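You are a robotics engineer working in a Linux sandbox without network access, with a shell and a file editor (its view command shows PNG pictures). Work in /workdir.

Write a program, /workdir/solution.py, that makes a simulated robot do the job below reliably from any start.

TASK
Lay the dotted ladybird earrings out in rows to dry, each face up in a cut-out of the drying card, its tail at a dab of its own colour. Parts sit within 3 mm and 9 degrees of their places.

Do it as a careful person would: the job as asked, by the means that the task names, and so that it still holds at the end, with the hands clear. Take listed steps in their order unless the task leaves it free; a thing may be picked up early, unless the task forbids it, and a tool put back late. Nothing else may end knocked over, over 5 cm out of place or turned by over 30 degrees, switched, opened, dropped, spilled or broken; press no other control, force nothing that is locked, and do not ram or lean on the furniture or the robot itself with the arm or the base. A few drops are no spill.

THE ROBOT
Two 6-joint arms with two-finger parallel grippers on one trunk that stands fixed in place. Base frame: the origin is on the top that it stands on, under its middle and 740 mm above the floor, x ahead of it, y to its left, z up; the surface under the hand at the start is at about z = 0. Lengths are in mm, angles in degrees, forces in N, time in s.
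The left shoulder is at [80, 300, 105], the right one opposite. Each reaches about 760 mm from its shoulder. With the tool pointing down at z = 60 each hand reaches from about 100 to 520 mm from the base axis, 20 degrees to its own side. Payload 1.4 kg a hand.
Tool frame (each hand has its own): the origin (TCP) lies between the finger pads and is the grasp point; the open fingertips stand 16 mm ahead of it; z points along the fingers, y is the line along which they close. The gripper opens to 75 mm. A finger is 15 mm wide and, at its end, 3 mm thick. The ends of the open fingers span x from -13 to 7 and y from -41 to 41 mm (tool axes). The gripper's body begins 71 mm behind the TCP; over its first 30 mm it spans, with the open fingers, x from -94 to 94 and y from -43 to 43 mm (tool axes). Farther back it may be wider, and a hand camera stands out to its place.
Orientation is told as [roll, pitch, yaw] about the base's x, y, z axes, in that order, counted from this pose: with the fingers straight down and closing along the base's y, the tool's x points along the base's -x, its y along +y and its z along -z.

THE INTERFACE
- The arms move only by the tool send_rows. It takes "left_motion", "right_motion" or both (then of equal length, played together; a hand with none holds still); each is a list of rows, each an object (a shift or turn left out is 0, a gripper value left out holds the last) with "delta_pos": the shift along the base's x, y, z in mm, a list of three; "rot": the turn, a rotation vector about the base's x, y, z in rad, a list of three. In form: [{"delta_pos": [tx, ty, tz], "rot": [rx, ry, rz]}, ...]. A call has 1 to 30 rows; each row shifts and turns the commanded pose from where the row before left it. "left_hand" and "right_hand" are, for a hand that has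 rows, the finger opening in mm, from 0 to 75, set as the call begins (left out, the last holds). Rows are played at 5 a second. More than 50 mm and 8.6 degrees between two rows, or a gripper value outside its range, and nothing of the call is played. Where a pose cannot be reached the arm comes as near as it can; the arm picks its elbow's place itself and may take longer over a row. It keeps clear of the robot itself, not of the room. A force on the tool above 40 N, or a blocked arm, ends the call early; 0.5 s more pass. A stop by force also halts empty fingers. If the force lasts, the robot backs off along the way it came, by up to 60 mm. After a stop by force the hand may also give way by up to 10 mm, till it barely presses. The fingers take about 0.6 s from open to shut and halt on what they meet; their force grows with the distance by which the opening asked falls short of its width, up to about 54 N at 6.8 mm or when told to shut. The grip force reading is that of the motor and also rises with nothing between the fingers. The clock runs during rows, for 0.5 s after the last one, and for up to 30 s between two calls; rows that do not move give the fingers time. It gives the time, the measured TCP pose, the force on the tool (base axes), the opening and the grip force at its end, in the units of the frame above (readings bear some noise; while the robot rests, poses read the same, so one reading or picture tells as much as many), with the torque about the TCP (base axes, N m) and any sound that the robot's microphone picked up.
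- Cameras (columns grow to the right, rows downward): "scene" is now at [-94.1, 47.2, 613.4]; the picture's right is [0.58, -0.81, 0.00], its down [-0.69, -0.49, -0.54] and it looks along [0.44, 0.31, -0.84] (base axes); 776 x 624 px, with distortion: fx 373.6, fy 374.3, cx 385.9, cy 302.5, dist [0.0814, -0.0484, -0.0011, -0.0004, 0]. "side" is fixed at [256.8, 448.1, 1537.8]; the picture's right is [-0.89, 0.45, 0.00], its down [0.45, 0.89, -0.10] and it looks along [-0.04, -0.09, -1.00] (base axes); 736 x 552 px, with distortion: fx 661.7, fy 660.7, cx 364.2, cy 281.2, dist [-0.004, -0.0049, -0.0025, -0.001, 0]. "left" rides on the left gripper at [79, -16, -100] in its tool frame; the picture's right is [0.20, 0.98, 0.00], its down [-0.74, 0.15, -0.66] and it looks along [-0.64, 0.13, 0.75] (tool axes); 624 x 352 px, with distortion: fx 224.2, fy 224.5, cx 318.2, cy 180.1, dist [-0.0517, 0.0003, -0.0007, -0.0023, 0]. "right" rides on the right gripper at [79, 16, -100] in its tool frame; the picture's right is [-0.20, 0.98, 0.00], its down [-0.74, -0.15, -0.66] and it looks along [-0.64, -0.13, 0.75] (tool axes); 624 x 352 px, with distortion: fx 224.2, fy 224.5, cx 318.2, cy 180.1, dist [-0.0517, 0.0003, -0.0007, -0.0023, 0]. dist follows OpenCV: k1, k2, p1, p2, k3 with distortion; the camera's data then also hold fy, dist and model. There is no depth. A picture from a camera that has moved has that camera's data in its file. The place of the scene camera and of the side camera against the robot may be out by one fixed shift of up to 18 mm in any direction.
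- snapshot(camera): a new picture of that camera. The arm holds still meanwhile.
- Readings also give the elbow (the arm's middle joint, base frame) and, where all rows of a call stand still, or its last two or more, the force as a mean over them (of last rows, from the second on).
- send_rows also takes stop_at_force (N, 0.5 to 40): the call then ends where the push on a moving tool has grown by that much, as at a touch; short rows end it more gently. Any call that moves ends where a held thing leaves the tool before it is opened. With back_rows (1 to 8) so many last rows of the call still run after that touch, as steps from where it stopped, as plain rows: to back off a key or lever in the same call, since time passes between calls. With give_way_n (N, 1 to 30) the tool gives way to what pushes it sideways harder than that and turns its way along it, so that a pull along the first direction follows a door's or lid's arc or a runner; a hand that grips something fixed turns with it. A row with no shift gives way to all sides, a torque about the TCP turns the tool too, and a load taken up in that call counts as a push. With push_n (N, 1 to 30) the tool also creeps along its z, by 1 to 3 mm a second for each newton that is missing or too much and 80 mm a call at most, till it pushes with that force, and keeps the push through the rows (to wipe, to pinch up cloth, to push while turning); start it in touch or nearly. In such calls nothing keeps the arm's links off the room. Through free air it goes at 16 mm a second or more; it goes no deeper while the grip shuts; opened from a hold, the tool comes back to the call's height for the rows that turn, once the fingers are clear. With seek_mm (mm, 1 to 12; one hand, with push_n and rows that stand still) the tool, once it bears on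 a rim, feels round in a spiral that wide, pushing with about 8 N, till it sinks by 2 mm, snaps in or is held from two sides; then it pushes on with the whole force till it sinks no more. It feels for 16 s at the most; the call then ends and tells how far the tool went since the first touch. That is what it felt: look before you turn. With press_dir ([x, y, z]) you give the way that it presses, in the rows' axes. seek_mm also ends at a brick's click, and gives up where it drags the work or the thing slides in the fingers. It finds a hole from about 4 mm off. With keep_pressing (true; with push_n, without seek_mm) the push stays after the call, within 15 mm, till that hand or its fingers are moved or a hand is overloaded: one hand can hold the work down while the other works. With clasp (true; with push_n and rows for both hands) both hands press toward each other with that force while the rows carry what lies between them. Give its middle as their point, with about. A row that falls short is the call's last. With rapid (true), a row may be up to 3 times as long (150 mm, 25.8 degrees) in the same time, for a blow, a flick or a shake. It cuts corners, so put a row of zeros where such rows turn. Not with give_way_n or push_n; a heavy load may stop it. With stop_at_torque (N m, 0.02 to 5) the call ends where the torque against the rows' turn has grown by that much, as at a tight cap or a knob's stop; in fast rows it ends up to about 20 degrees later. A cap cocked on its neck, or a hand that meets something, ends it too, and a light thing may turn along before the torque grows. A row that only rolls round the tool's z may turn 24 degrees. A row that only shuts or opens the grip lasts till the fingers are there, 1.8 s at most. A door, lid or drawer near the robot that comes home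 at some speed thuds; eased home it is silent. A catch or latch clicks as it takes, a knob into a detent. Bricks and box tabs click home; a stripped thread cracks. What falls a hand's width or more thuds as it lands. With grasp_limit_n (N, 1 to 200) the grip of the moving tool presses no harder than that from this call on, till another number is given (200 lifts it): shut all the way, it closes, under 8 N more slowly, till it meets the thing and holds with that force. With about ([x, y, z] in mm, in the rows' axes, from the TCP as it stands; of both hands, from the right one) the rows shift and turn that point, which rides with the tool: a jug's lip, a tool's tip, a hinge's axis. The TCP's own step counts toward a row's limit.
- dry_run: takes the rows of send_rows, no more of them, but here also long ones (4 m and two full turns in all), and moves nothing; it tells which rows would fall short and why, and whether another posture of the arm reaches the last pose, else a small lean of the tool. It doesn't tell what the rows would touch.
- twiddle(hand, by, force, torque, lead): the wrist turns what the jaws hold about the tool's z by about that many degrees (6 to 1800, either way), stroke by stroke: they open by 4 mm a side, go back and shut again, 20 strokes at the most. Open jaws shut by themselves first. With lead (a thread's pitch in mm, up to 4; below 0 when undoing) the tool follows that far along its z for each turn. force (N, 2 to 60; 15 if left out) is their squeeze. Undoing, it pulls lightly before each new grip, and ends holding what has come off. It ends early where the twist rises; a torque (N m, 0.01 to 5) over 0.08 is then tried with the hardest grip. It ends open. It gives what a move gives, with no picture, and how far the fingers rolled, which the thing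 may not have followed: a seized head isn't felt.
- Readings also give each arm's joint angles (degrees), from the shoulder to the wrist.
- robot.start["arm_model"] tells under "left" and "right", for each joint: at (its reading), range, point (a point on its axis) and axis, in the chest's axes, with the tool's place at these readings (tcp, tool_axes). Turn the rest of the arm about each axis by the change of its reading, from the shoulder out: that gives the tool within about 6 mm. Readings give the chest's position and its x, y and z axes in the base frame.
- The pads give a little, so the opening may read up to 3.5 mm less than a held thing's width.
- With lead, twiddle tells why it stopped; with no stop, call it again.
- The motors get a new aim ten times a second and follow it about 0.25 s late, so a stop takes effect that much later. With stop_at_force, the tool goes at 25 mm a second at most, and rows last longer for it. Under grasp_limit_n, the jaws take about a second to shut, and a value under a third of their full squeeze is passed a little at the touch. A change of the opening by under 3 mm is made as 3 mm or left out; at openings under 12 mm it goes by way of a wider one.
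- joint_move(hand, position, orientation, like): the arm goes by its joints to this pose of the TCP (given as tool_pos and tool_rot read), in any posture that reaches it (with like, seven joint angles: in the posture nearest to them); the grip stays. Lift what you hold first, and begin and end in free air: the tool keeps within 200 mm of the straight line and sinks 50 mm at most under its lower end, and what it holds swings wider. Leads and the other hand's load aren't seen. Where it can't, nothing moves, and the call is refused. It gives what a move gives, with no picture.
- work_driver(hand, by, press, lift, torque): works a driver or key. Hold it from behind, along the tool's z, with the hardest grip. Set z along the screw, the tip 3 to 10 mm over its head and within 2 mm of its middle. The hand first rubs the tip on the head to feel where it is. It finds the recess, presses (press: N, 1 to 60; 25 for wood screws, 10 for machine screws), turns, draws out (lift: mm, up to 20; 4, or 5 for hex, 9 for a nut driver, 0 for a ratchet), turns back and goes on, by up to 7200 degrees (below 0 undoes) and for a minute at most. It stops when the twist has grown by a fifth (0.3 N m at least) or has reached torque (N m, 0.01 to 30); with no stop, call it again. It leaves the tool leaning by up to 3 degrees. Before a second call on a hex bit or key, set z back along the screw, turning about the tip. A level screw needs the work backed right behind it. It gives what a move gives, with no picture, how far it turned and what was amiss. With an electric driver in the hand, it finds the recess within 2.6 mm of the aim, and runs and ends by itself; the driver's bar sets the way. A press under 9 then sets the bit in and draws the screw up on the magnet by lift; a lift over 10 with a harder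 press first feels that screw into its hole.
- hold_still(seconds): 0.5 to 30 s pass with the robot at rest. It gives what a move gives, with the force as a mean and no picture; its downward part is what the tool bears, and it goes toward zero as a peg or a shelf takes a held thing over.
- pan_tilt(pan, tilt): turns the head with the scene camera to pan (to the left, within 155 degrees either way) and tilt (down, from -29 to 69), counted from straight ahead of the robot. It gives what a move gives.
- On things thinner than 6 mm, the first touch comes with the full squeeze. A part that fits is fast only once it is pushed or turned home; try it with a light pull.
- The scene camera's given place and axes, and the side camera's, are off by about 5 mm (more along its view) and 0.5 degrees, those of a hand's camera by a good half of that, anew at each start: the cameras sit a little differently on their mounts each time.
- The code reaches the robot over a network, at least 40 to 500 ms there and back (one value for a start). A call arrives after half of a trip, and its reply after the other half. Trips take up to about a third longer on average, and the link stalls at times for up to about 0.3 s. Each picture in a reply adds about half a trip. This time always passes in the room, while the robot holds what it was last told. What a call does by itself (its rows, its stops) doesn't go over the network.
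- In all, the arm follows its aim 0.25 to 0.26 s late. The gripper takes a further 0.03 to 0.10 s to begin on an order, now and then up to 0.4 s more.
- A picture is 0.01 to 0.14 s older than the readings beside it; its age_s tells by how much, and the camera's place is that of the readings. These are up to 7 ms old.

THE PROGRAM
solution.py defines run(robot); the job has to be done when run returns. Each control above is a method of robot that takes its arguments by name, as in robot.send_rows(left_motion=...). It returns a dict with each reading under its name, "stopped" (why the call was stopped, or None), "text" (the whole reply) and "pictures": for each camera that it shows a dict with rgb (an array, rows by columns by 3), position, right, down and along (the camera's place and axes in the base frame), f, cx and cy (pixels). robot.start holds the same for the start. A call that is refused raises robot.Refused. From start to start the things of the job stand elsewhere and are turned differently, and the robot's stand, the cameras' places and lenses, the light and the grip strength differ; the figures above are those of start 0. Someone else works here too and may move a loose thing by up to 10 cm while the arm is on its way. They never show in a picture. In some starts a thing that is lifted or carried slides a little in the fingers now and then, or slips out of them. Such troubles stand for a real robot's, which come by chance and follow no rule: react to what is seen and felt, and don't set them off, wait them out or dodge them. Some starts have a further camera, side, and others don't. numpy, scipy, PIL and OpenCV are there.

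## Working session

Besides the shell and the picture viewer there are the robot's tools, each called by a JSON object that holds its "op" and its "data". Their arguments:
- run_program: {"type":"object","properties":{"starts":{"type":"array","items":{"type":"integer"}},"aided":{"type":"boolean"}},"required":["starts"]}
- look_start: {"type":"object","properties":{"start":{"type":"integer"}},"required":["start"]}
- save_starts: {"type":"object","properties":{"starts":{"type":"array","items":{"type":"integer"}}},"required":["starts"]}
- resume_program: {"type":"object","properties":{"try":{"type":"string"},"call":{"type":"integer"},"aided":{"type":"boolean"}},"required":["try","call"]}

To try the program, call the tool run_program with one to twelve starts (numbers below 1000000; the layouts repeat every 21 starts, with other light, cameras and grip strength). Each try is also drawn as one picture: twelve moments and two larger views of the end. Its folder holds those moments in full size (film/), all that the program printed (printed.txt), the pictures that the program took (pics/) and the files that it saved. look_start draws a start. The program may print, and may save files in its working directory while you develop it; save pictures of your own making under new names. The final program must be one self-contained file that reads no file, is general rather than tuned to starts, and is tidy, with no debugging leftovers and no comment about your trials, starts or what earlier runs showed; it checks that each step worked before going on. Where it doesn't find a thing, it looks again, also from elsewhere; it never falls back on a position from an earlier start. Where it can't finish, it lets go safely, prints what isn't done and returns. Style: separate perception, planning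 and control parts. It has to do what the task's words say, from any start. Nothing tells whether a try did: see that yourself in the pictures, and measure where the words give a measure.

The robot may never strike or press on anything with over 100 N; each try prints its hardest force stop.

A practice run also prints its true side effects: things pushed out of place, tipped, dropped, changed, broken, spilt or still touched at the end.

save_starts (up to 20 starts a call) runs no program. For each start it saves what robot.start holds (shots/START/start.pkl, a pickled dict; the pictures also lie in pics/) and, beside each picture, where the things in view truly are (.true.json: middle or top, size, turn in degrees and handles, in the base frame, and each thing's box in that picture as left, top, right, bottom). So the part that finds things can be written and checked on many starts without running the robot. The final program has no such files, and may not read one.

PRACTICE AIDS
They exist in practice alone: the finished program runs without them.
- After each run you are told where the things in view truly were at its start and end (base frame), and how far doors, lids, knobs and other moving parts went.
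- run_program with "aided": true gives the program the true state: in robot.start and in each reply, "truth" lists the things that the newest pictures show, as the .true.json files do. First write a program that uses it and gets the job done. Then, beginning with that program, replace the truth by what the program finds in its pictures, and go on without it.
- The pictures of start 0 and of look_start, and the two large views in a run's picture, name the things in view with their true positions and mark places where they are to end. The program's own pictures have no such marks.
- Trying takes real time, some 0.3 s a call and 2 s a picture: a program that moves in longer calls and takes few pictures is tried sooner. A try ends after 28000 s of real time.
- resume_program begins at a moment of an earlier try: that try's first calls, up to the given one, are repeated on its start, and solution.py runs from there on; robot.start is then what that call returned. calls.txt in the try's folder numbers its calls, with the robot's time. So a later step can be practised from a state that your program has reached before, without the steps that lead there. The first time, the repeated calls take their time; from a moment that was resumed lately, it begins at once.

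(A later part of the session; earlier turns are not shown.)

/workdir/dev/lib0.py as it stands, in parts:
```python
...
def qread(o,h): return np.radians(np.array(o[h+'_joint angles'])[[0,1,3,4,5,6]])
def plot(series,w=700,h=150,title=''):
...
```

View /workdir/dev/a.png

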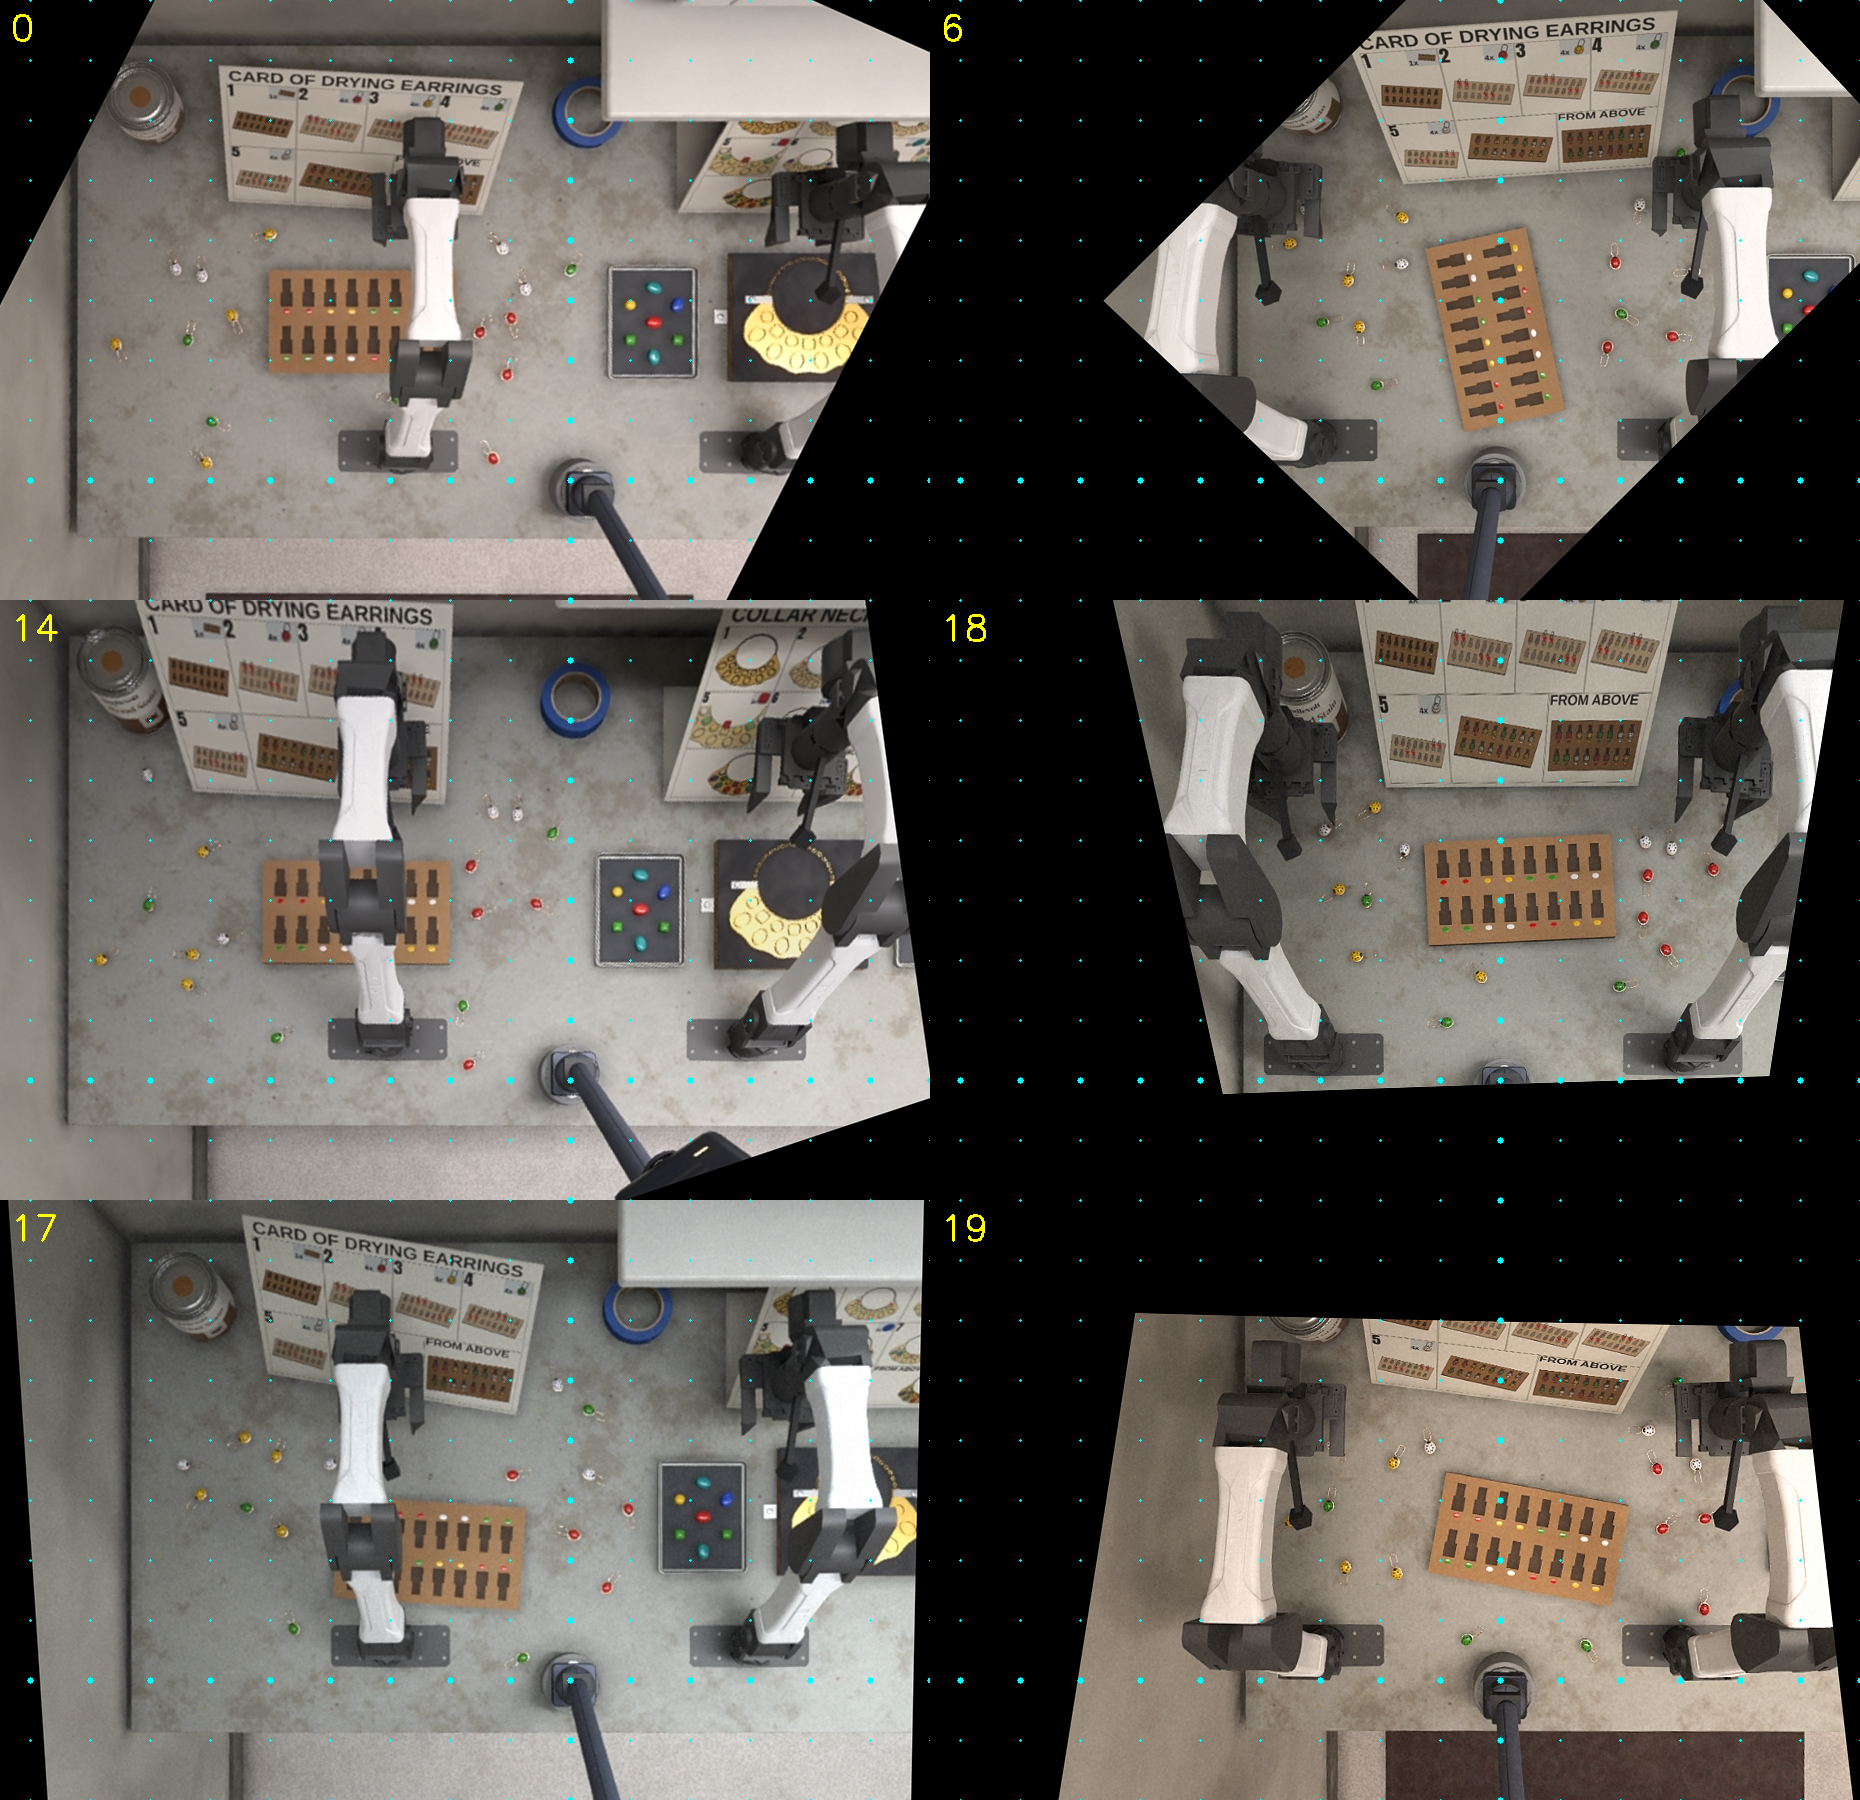

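```bash
cd /workdir; cat > dev/exp_head.py <<'E'
import numpy as np, pickle, time
from scipy.spatial.transform import Rotation as Rot
R0=np.diag([-1.,1,-1])
def rpy(r): return Rot.from_euler('xyz',r,degrees=True).as_matrix()@R0
def rx(a):c,s=np.cos(a),np.sin(a);return np.array([[1,0,0],[0,c,-s],[0,s,c]])
def ry(a):c,s=np.cos(a),np.sin(a);return np.array([[c,0,s],[0,1,0],[-s,0,c]])
def rz(a):c,s=np.cos(a),np.sin(a);return np.array([[c,-s,0],[s,c,0],[0,0,1]])
L1,L2,A2,L4=264.,252.24,np.arctan2(60,245),74.0
WT=np.array([44.3,0,166.2])
def fk(h,q):
    b=np.array([60,300. if h=='left' else -300,105])
    a=q[1];c=q[1]+q[2]-A2;f=q[1]+q[2]+q[3]
    r=20+L1*np.sin(a)+L2*np.sin(c)+L4*np.sin(f);z=L1*np.cos(a)+L2*np.cos(c)+L4*np.cos(f)
    R=rz(q[0])@ry(f)@rx(q[4])@rz(q[5])
    return b+[r*np.cos(q[0]),r*np.sin(q[0]),z]+R@WT,R
def ik(h,p,R):
    b=np.array([60,300. if h=='left' else -300,105])
    W=p-R@WT-b;az=np.arctan2(W[1],W[0]);M=rz(-az)@R
    q5=-np.arcsin(M[1,2]);f=np.arctan2(M[0,2],M[2,2])%(2*np.pi);q6=np.arctan2(M[1,0],M[1,1])
    r=np.hypot(W[0],W[1])-20-L4*np.sin(f);z=W[2]-L4*np.cos(f)
    e=np.arccos((r*r+z*z-L1**2-L2**2)/(2*L1*L2));q2=np.arctan2(r,z)-np.arctan2(L2*np.sin(e),L1+L2*np.cos(e))
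    return np.array([az,q2,e+A2,f-q2-e-A2,q5,q6])
LOG=[]
class X:
    def __init__(s,robot):
        s.r=robot;st=robot.start;s.o=st
        s.cmd={h:[np.array(st[h+'_tool_pos']),rpy(st[h+'_tool_rot'])] for h in('left','right')}
    def q(s,h): return ik(h,np.array(s.o[h+'_tool_pos']),rpy(s.o[h+'_tool_rot']))
    def qc(s,h): return ik(h,*s.cmd[h])
    def play(s,h,poses,op=None,tag='',**kw):
        rows=[];p,R=s.cmd[h]
        for a,B in poses:
            rows.append({'delta_pos':list(a-p),'rot':list(Rot.from_matrix(B@R.T).as_rotvec())});p,R=a,B
        for i in range(0,len(rows),30):
            a={h+'_motion':rows[i:i+30]}
            if op is not None:a[h+'_hand']=op
            o=s.r.send_rows(**a,**kw)
            if o['stopped']:print('stopped',o['stopped'])
        s.cmd[h]=[p,R];s.o=o
        LOG.append(('move',h,p,R,o,tag))
        return o
    def jline(s,h,q0,q1):
        p0,R0_=fk(h,q0);p1,R1=fk(h,q1)
        n=int(max(1,np.ceil(np.linalg.norm(p1-p0)/30),np.ceil(np.degrees(abs(q1-q0)).max()/6),np.ceil(np.degrees(Rot.from_matrix(R1@R0_.T).magnitude())/6)))
        return [fk(h,q0+(q1-q0)*(i+1)/n) for i in range(n)]
    def goto(s,h,p,r,op=None,tag='',hold=3,step=30,**kw):
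        p=np.array(p,float);R=rpy(r) if np.ndim(r)==1 else r
        p0,Ra=s.cmd[h];dp=p-p0;dr=Rot.from_matrix(R@Ra.T).as_rotvec()
        n=int(max(1,np.ceil(np.linalg.norm(dp)/step),np.ceil(np.degrees(np.linalg.norm(dr))/8)))
        P=[(p0+dp*(i+1)/n,Rot.from_rotvec(dr*(i+1)/n).as_matrix()@Ra) for i in range(n)]
        return s.play(h,P+[P[-1]]*hold,op,tag,**kw)
    def jgoto(s,h,q,op=None,tag='',hold=3):
        P=s.jline(h,s.qc(h),q);return s.play(h,P+[P[-1]]*hold,op,tag)
    def hold(s,h,t,tag=''):
        s.o=o=s.r.hold_still(seconds=t)
        LOG.append(('hold',h,s.cmd[h][0],s.cmd[h][1],o,tag));return o
    def snap(s,c):
        o=s.r.snapshot(camera=c);LOG.append(('snap',c,o));return o
    def save(s): pickle.dump(LOG,open('log.pkl','wb'))
E
cat dev/exp_head.py - > solution.py <<'E'
def run(robot):
    x=X(robot);h='right';rng=np.random.default_rng(0)
    print(np.degrees(x.q('left')).round(2),np.degrees(x.q('right')).round(2),robot.start['arm_model']['left']['at'],robot.start['arm_model']['right']['at'])
    W=np.radians([.45,1.5,1.0,.75,.6,.7]);S=np.array([1,1,1,-1,-1,1])
    x.goto(h,[240,-60,100],[0,0,0],op=20)
    for base in([240,-60,60],[330,50,60]):
      q0=ik(h,np.array(base,float),rpy([0,0,0]))
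      for m,n in((.8,1),(.8,3),(1.5,3),(1.5,6)):
        for k in range(8):
            q=q0+np.radians(rng.uniform(-.4,.4,6));c=q+S*W;b=q-S*(W+np.radians(m))
            P=x.jline(h,x.qc(h),b);P+=[P[-1]]*2+[fk(h,b+(c-b)*(i+1)/n) for i in range(n)]+[fk(h,c)]*3
            x.play(h,P,tag=('S',m,n,q))
    # single joint fine steps
    q=x.qc(h)
    for k,d in enumerate([1]*20+[-1]*50):
        q=q+np.radians(.1)*d*S
        x.play(h,[fk(h,q)]*2,tag=('F',q))
    x.goto(h,[330,-250,120],[0,0,0]);x.jgoto(h,ik(h,np.array([330,-300,120.]),rpy([0,0,0])))
    for h,sg in(('left',1),('right',-1)):
        n=0
        while n<36:
            t=np.array([261+rng.uniform(-90,90),-48+rng.uniform(-140,190),10])
            az=np.degrees(np.arctan2(t[1]-300*sg,t[0]-60))
            R=rpy([0,0,az+rng.uniform(-110,110)])@ry(np.radians(rng.uniform(-22,22)))@rx(np.radians(rng.uniform(-15,15)))
            hh=rng.uniform(50,130);v=R@np.array([-.64,0,.75]);p=t-v*min(hh/-v[2],hh*1.6);p[2]=10+hh
            if p[0]>340 or p[0]<170:continue
            with np.errstate(all='ignore'):q=ik(h,p,R)
            if not np.isfinite(q).all() or abs(q[3])>1.45 or abs(q[5])>1.98 or q[2]<.7:continue
            P=x.jline(h,x.qc(h),q)
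            if min(a[2] for a,_ in P)<50 or max(a[0] for a,_ in P[2:]+P[-1:])>370 or len(P)>30:continue
            rows=[];pp,RR=x.cmd[h]
            for a,B in P:rows.append({'delta_pos':list(a-pp),'rot':list(Rot.from_matrix(B@RR.T).as_rotvec())});pp,RR=a,B
            if 'every' not in robot.dry_run(**{h+'_motion':rows})['text']:continue
            x.jgoto(h,q,op=20,tag=('C',),hold=4);x.snap(h);n+=1
        x.jgoto(h,ik(h,np.array([330,300*sg,120.]),rpy([0,0,0])))
    x.save()
E
```

```text
(no output)
```

{"op": "run_program", "data": {"starts": [15]}}

```text
start 15: the program ran to its end; ended at 612 s after 364 calls; force stops 0; side effects: none; picture: runs/006_start15/film.png
truly, at the start (base frame, mm): drying card middle [261.0, -48.0, 6.0], turned -90.0 degrees; red ladybird earring middle [395.0, -128.0, 5.0], turned -111.0 degrees; red ladybird earring middle [258.0, -254.0, 5.0], turned -127.0 degrees; yellow ladybird earring middle [340.0, 256.0, 5.0], turned -130.0 degrees; yellow ladybird earring middle [169.0, 320.0, 5.0], turned -61.0 degrees; green ladybird earring middle [293.0, 331.0, 5.0], turned 150.0 degrees; white ladybird earring middle [412.0, -201.0, 5.0], turned -8.0 degrees; white ladybird earring middle [445.0, 325.0, 5.0], turned 137.0 degrees; green ladybird earring middle [347.0, -317.0, 5.0], turned -6.0 degrees; green ladybird earring middle [141.0, 76.0, 5.0], turned -156.0 degrees; white ladybird earring middle [402.0, -337.0, 5.0], turned -106.0 degrees; white ladybird earring middle [385.0, 207.0, 5.0], turned -89.0 degrees; red ladybird earring middle [238.0, -339.0, 5.0], turned -70.0 degrees; red ladybird earring middle [345.0, -260.0, 5.0], turned -121.0 degrees; yellow ladybird earring middle [445.0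, 93.0, 5.0], turned -174.0 degrees; yellow ladybird earring middle [172.0, 182.0, 5.0], turned -43.0 degrees
truly, at the end (base frame, mm): drying card middle [282.0, 32.0, 6.0], turned -91.0 degrees; red ladybird earring middle [395.0, -128.0, 5.0], turned -111.0 degrees; red ladybird earring middle [258.0, -254.0, 5.0], turned -127.0 degrees; yellow ladybird earring middle [340.0, 256.0, 5.0], turned -130.0 degrees; yellow ladybird earring middle [169.0, 320.0, 5.0], turned -61.0 degrees; green ladybird earring middle [293.0, 331.0, 5.0], turned 150.0 degrees; white ladybird earring middle [412.0, -201.0, 5.0], turned -8.0 degrees; white ladybird earring middle [445.0, 325.0, 5.0], turned 137.0 degrees; green ladybird earring middle [347.0, -317.0, 5.0], turned -6.0 degrees; green ladybird earring middle [141.0, 76.0, 5.0], turned -156.0 degrees; white ladybird earring middle [402.0, -337.0, 5.0], turned -106.0 degrees; white ladybird earring middle [385.0, 207.0, 5.0], turned -89.0 degrees; red ladybird earring middle [238.0, -339.0, 5.0], turned -70.0 degrees; red ladybird earring middle [345.0, -260.0, 5.0], turned -121.0 degrees; yellow ladybird earring middle [445.0, 93.0, 5.0], turned -174.0 degrees; yellow ladybird earring middle [172.0, 182.0, 5.0], turned -43.0 degrees
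[-0.63 24.94 75.89 79.35  0.5  -0.83] [ 0.53 25.25 73.65 81.39 -0.8   0.73] [0.62, 24.87, 0.0, 75.91, 79.38, 89.49, 0.8] [0.56, 25.21, 0.0, 73.68, 81.42, 89.22, 0.77]
```

```bash
cd /workdir/dev; cat > e5.py <<'E'
from exp_head import *
from lib0 import plot
import cv2
np.set_printoptions(suppress=True,linewidth=170)
L=pickle.load(open('/workdir/runs/006_start15/log.pkl','rb'));h='right'
S=[l for l in L if l[0]=='move' and l[5] and l[5][0]=='S']
for i in range(0,len(S),8):
    E=[];D=[]
    for l in S[i+1:i+8]:
        o=l[4];p=np.array(o[h+'_tool_pos']);q=ik(h,p,rpy(o[h+'_tool_rot']));E.append(np.degrees(q-l[5][3]));D.append(p-fk(h,l[5][3])[0])
    print(l[5][1:3],'mean',np.mean(E,0).round(2),'sd',np.std(E,0).round(2),'pos',np.mean(D,0).round(1),np.std(D,0).round(2))
F=[l for l in L if l[0]=='move' and l[5] and l[5][0]=='F']
C=np.degrees([l[5][1] for l in F]);Q=np.degrees([ik(h,np.array(l[4][h+'_tool_pos']),rpy(l[4][h+'_tool_rot'])) for l in F])
cv2.imwrite('a.png',np.vstack([np.hstack([plot([C[:,j],Q[:,j]],h=220) for j in(k,k+3)]) for k in range(3)]))
E
python3 e5.py
```

```text
(0.8, 1) mean [-0.    0.61  0.45  0.06  0.21  0.19] sd [0.16 0.22 0.46 0.28 0.11 0.23] pos [-1.7 -2.6 -4.7] [1.09 1.05 1.24]
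(0.8, 3) mean [ 0.04  0.68  0.28 -0.07  0.08  0.3 ] sd [0.16 0.18 0.32 0.27 0.1  0.17] pos [-1.2 -1.1 -4.4] [0.51 1.04 0.79]
(1.5, 3) mean [0.03 0.76 0.14 0.11 0.08 0.23] sd [0.15 0.22 0.29 0.17 0.05 0.22] pos [-1.2 -1.2 -4.2] [0.36 1.2  0.66]
(1.5, 6) mean [0.06 0.6  0.21 0.07 0.24 0.31] sd [0.19 0.08 0.18 0.17 0.12 0.16] pos [-1.  -1.4 -3.8] [0.68 0.79 0.61]
(0.8, 1) mean [ 0.03  0.66 -0.07  0.11  0.17  0.11] sd [0.11 0.53 1.01 0.47 0.08 0.21] pos [-0.4 -0.7 -4.6] [1.56 1.18 1.95]
(0.8, 3) mean [-0.02  0.46  0.2   0.01  0.14  0.07] sd [0.09 0.41 0.74 0.56 0.08 0.11] pos [-0.4 -1.2 -4.2] [0.54 0.78 1.37]
(1.5, 3) mean [ 0.12  0.75 -0.14  0.23  0.16  0.22] sd [0.19 0.38 0.61 0.33 0.1  0.25] pos [-1.1 -0.3 -4.9] [0.87 1.57 0.92]
(1.5, 6) mean [ 0.07  0.3   0.57 -0.18  0.09  0.27] sd [0.05 0.41 0.46 0.31 0.07 0.1 ] pos [-1.3 -0.9 -4.5] [0.44 0.49 1.6 ]
```

View /workdir/dev/a.png

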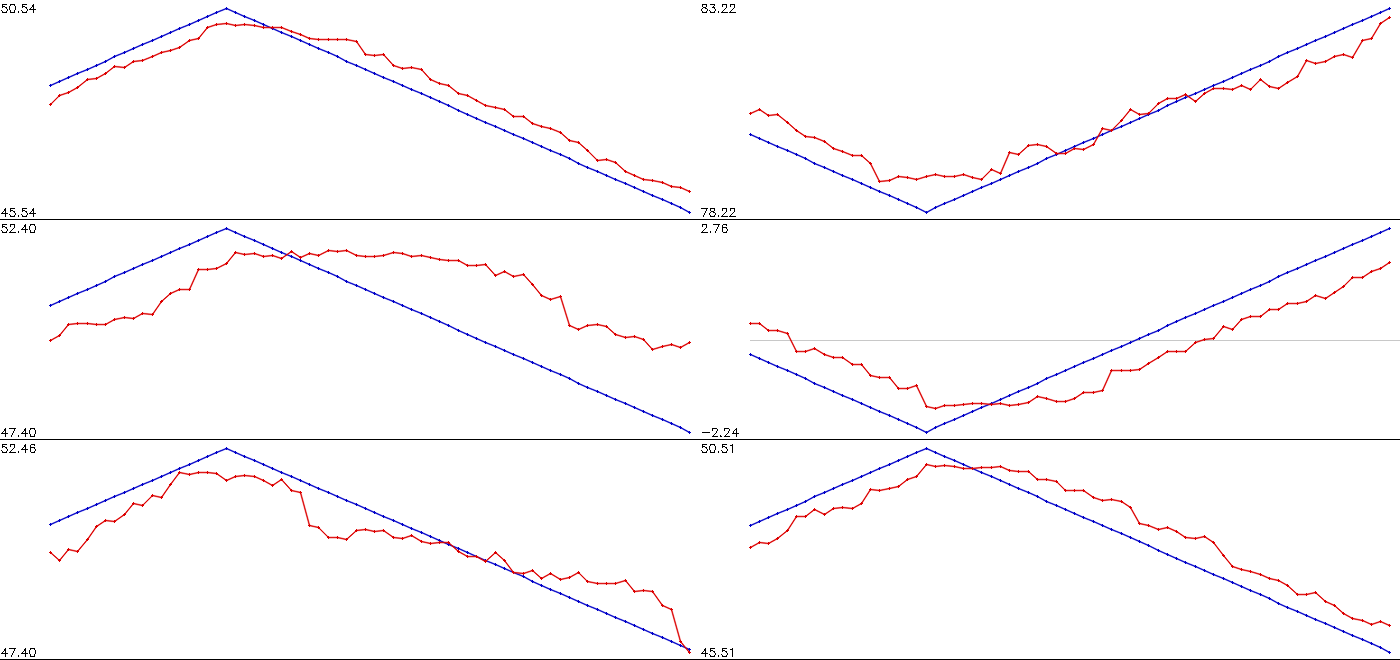

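```bash
cd /workdir/dev; cat > e6.py <<'E'
from exp_head import *
from lib0 import plot,qread
import cv2
np.set_printoptions(suppress=True,linewidth=170)
L=pickle.load(open('/workdir/runs/006_start15/log.pkl','rb'));h='right'
F=[l for l in L if l[0]=='move' and l[5] and l[5][0]=='F']
C=np.degrees([l[5][1] for l in F]);Q=np.degrees([qread(l[4],h) for l in F]);Q[:,4]-=90
def jac(q):
    p,R=fk(h,q);J=[]
    for j in range(6):
        d=np.zeros(6);d[j]=1e-5;a,B=fk(h,q+d);J.append(np.r_[(a-p)/1000,Rot.from_matrix(B@R.T).as_rotvec()]/1e-5)
    return np.array(J).T
T=np.array([jac(np.radians(q)).T@np.r_[l[4][h+'_ft_force'],l[4][h+'_ft_torque']] for q,l in zip(Q,F)])
cv2.imwrite('a.png',np.vstack([np.hstack([plot([C[:,j],Q[:,j]],h=170,w=500),plot([C[:,j]-Q[:,j]],h=170,w=500),plot([-T[:,j]],h=170,w=500)]) for j in range(6)]))
E
python3 e6.py
```

```text
(no output)
```

View /workdir/dev/a.png

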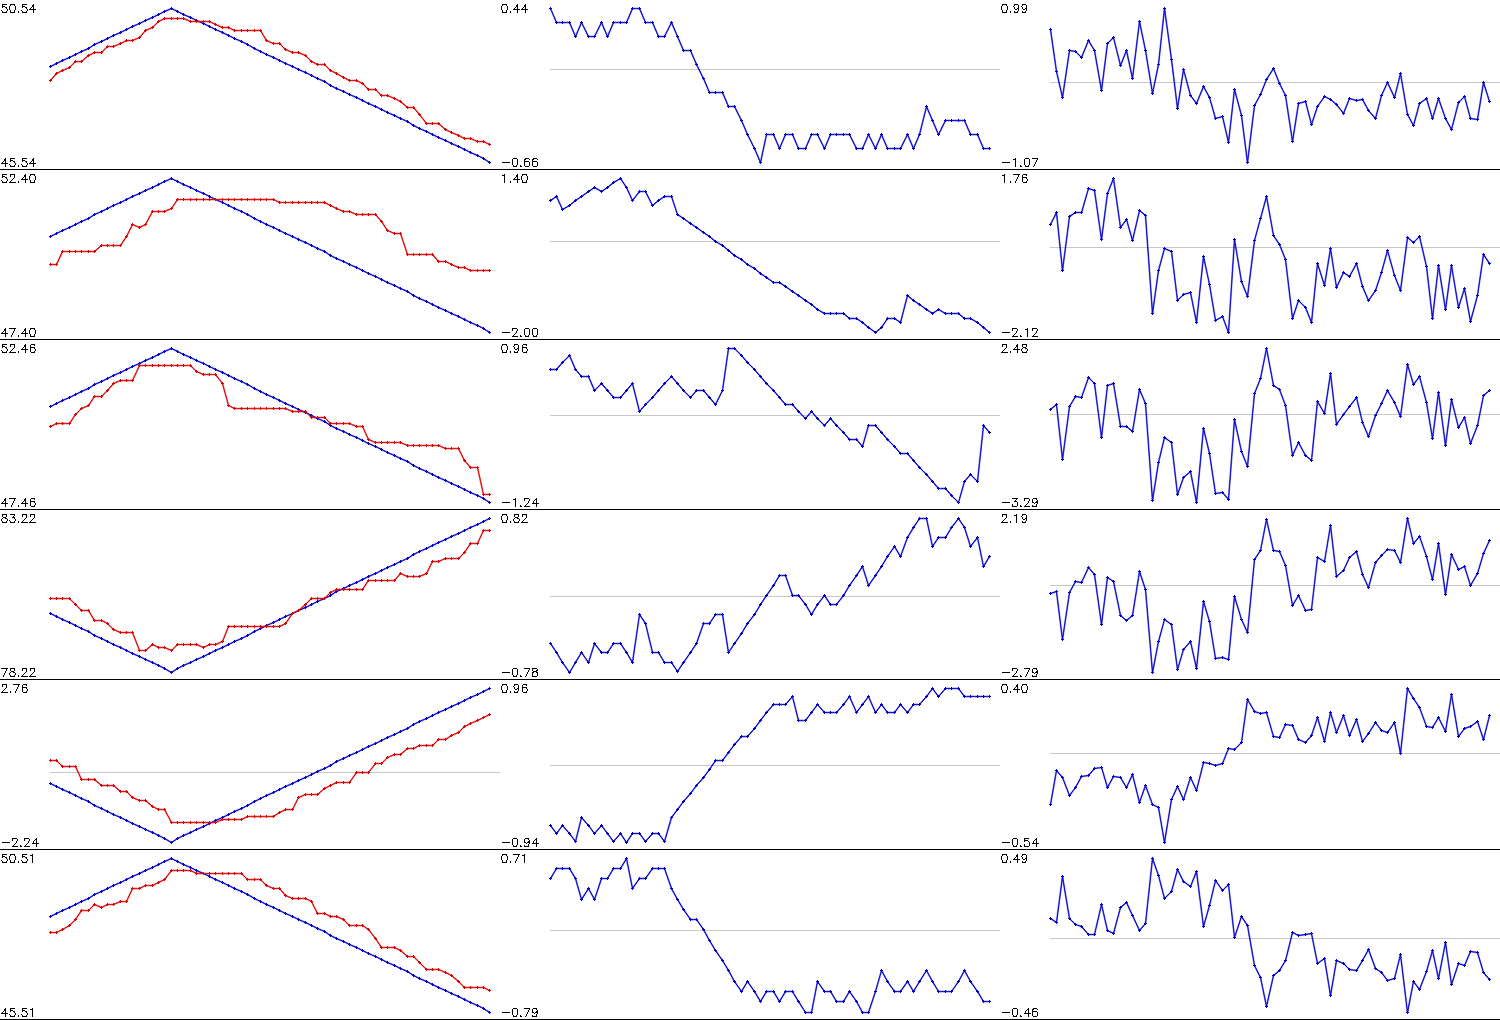

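```bash
cd /workdir/dev; cat > e7.py <<'E'
from exp_head import *
from lib0 import plot,qread
np.set_printoptions(suppress=True,linewidth=170)
L=pickle.load(open('/workdir/runs/006_start15/log.pkl','rb'));h='right'
F=[l for l in L if l[0]=='move' and l[5] and l[5][0]=='F']
for l in F[8:36]:
    o=l[4];print(o['t'],l[2].round(1),o[h+'_tool_pos'],o[h+'_tool_rot'],np.degrees(l[5][1]-qread(o,h)).round(1)[1:4],o[h+'_ft_force'],o[h+'_ft_torque'])
print(F[20][4]['text'][-900:])
E
python3 e7.py
```

```text
186.9 [318.8  59.2  36.5] [323.2, 56.3, 46.5] [-0.5, 0.9, 0.2] [ 1.1  0.5 -0.6] [-3.0, -3.8, 1.3] [-0.09, -0.04, 0.04]
187.9 [317.8  59.8  35.4] [322.0, 56.9, 45.7] [-0.5, 1.0, 0.2] [ 1.2  0.4 -0.6] [2.2, 0.7, 3.2] [-0.14, -0.03, 0.08]
188.9 [316.9  60.4  34.3] [322.1, 57.3, 44.9] [-0.5, 1.0, 0.2] [ 1.3  0.3 -0.5] [2.0, 0.3, 4.2] [-0.12, 0.02, 0.04]
190.0 [316.   61.1  33.2] [320.8, 57.6, 44.2] [-0.5, 1.2, 0.3] [ 1.4  0.3 -0.5] [-1.5, -3.1, 1.9] [-0.11, 0.01, 0.05]
191.0 [315.1  61.7  32.1] [319.9, 58.1, 42.0] [-0.7, 1.4, 0.3] [ 1.2  0.4 -0.6] [-1.5, -3.9, 2.5] [-0.11, 0.02, 0.05]
192.2 [314.1  62.3  31. ] [318.6, 58.5, 39.3] [-0.8, 1.8, 0.0] [ 0.9  0.5 -0.7] [-2.0, -3.0, 1.2] [-0.12, -0.02, 0.01]
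193.2 [313.2  62.9  29.9] [318.4, 59.4, 37.3] [-0.7, 1.8, 0.1] [ 1.1  0.1 -0.2] [3.0, 0.7, 2.0] [-0.1, 0.0, 0.08]
194.2 [312.3  63.5  28.8] [317.4, 60.2, 37.4] [-0.7, 1.8, 0.2] [ 1.1  0.2 -0.3] [1.0, -0.5, 2.1] [-0.13, 0.0, 0.07]
195.3 [311.3  64.1  27.7] [315.7, 60.1, 34.0] [-1.0, 2.4, 0.2] [ 0.8  0.3 -0.6] [-7.1, -9.7, -1.9] [-0.06, -0.06, 0.07]
196.3 [310.4  64.7  26.6] [314.0, 61.5, 33.9] [-1.0, 2.4, 0.3] [ 0.9  0.4 -0.6] [-3.8, -6.7, -0.1] [-0.05, -0.06, 0.09]
197.4 [309.4  65.3  25.5] [313.9, 62.0, 33.8] [-1.0, 2.3, 0.3] [ 1.   0.5 -0.7] [-0.6, -4.9, 0.8] [-0.12, -0.05, 0.03]
198.4 [308.5  65.9  24.3] [312.9, 63.4, 33.9] [-0.7, 2.7, 0.0] [ 1.   0.6 -0.7] [-2.1, -4.6, 0.8] [-0.11, -0.01, 0.09]
199.4 [309.4  65.3  25.5] [312.5, 62.5, 31.6] [-1.0, 3.0, 0.0] [ 0.6  0.5 -0.8] [-7.3, -9.2, -1.2] [-0.03, -0.08, 0.02]
200.5 [310.4  64.7  26.6] [312.6, 62.6, 31.7] [-1.0, 2.9, 0.0] [ 0.5  0.4 -0.7] [-4.7, -7.5, -1.2] [-0.03, 0.0, 0.02]
201.5 [311.3  64.1  27.7] [312.8, 62.5, 31.7] [-1.0, 2.9, 0.0] [ 0.4  0.3 -0.6] [-4.8, -6.3, -1.3] [0.0, -0.02, 0.04]
202.6 [312.3  63.5  28.8] [313.4, 62.5, 32.6] [-0.9, 2.8, 0.0] [ 0.3  0.4 -0.5] [-7.3, -9.3, -2.5] [0.0, -0.06, 0.0]
203.6 [313.2  62.9  29.9] [313.8, 63.0, 32.8] [-0.8, 2.7, 0.0] [ 0.2  0.4 -0.3] [-1.2, -1.5, -0.1] [-0.06, 0.0, 0.01]
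204.6 [314.1  62.3  31. ] [313.6, 62.9, 32.8] [-0.8, 2.7, 0.0] [ 0.1  0.3 -0.3] [-3.2, -3.9, -1.3] [0.0, 0.01, 0.03]
205.7 [315.1  61.7  32.1] [314.1, 62.4, 32.8] [-0.9, 2.8, -0.1] [-0.   0.2 -0.2] [-6.8, -7.8, -2.6] [0.02, 0.0, 0.01]
206.7 [316.   61.1  33.2] [315.2, 62.6, 33.8] [-0.7, 2.6, -0.2] [-0.1  0.4 -0.2] [-7.0, -7.9, -2.5] [0.07, -0.05, -0.06]
207.8 [316.9  60.4  34.3] [316.4, 63.0, 36.7] [-0.5, 2.5, -0.2] [-0.2  1.  -0.6] [-7.7, -7.7, -3.4] [0.06, -0.02, -0.01]
208.8 [317.8  59.8  35.4] [316.9, 63.2, 37.1] [-0.4, 2.4, -0.2] [-0.3  1.  -0.5] [-1.1, -1.0, 0.7] [-0.01, -0.03, -0.04]
209.9 [318.8  59.2  36.5] [317.0, 63.1, 37.3] [-0.5, 2.4, -0.2] [-0.4  0.9 -0.4] [-3.7, -3.4, -1.3] [0.05, -0.02, -0.02]
211.0 [319.7  58.6  37.6] [317.2, 62.6, 37.3] [-0.6, 2.3, 0.0] [-0.5  0.8 -0.3] [-6.0, -3.9, -1.9] [0.07, 0.03, -0.1]
212.1 [320.6  57.9  38.8] [317.4, 62.9, 37.4] [-0.5, 2.3, 0.0] [-0.6  0.7 -0.2] [1.5, 3.4, -0.1] [0.04, 0.07, -0.02]
213.1 [321.5  57.3  39.9] [317.5, 62.8, 37.4] [-0.4, 2.3, 0.0] [-0.7  0.6 -0.1] [2.5, 4.4, 1.0] [0.02, 0.04, -0.05]
214.1 [322.4  56.6  41. ] [319.5, 61.1, 37.5] [-0.4, 2.3, -0.1] [-0.8  0.5  0. ] [5.4, 7.7, 1.6] [0.0, 0.04, -0.08]
215.3 [323.3  56.   42.1] [319.5, 60.7, 37.6] [-0.5, 2.3, -0.1] [-0.9  0.4  0.1] [2.8, 3.5, -0.1] [0.09, 0.02, -0.08]
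t: 199.4
left_tool_pos: [398.2, 294.2, 117.2]
left_tool_rot: [-0.5, 0.1, 0.2]
left_ft_force: [-0.2, 0.6, -0.4]
left_ft_torque: [0.01, 0.01, 0.0]
left_opening: 75.0
left_finger_force: 0.0
left_joint angles: [0.6, 24.9, 0.0, 75.9, 79.4, 89.5, 0.8]
left_elbow: [191.0, 298.9, 345.1]
right_tool_pos: [312.5, 62.5, 31.6]
right_tool_rot: [-1.0, 3.0, 0.0]
right_ft_force: [-7.3, -9.2, -1.2]
right_ft_torque: [-0.03, -0.08, 0.02]
right_opening: 20.0
right_finger_force: 0.1
right_joint angles: [50.2, 51.7, 0.0, 51.9, 79.1, 88.4, 50.1]
right_elbow: [204.9, -126.0, 268.9]
right joints allow a turn about the tool's z of: [60.0, -170.0]
chest position: [-0.0, 0.2, 105.0]
chest axes: [[1.0, 0.0, 0.0], [0.0, 1.0, 0.0], [0.0, 0.0, 1.0]]
head pan, tilt: [-2.4, 59.3]
```

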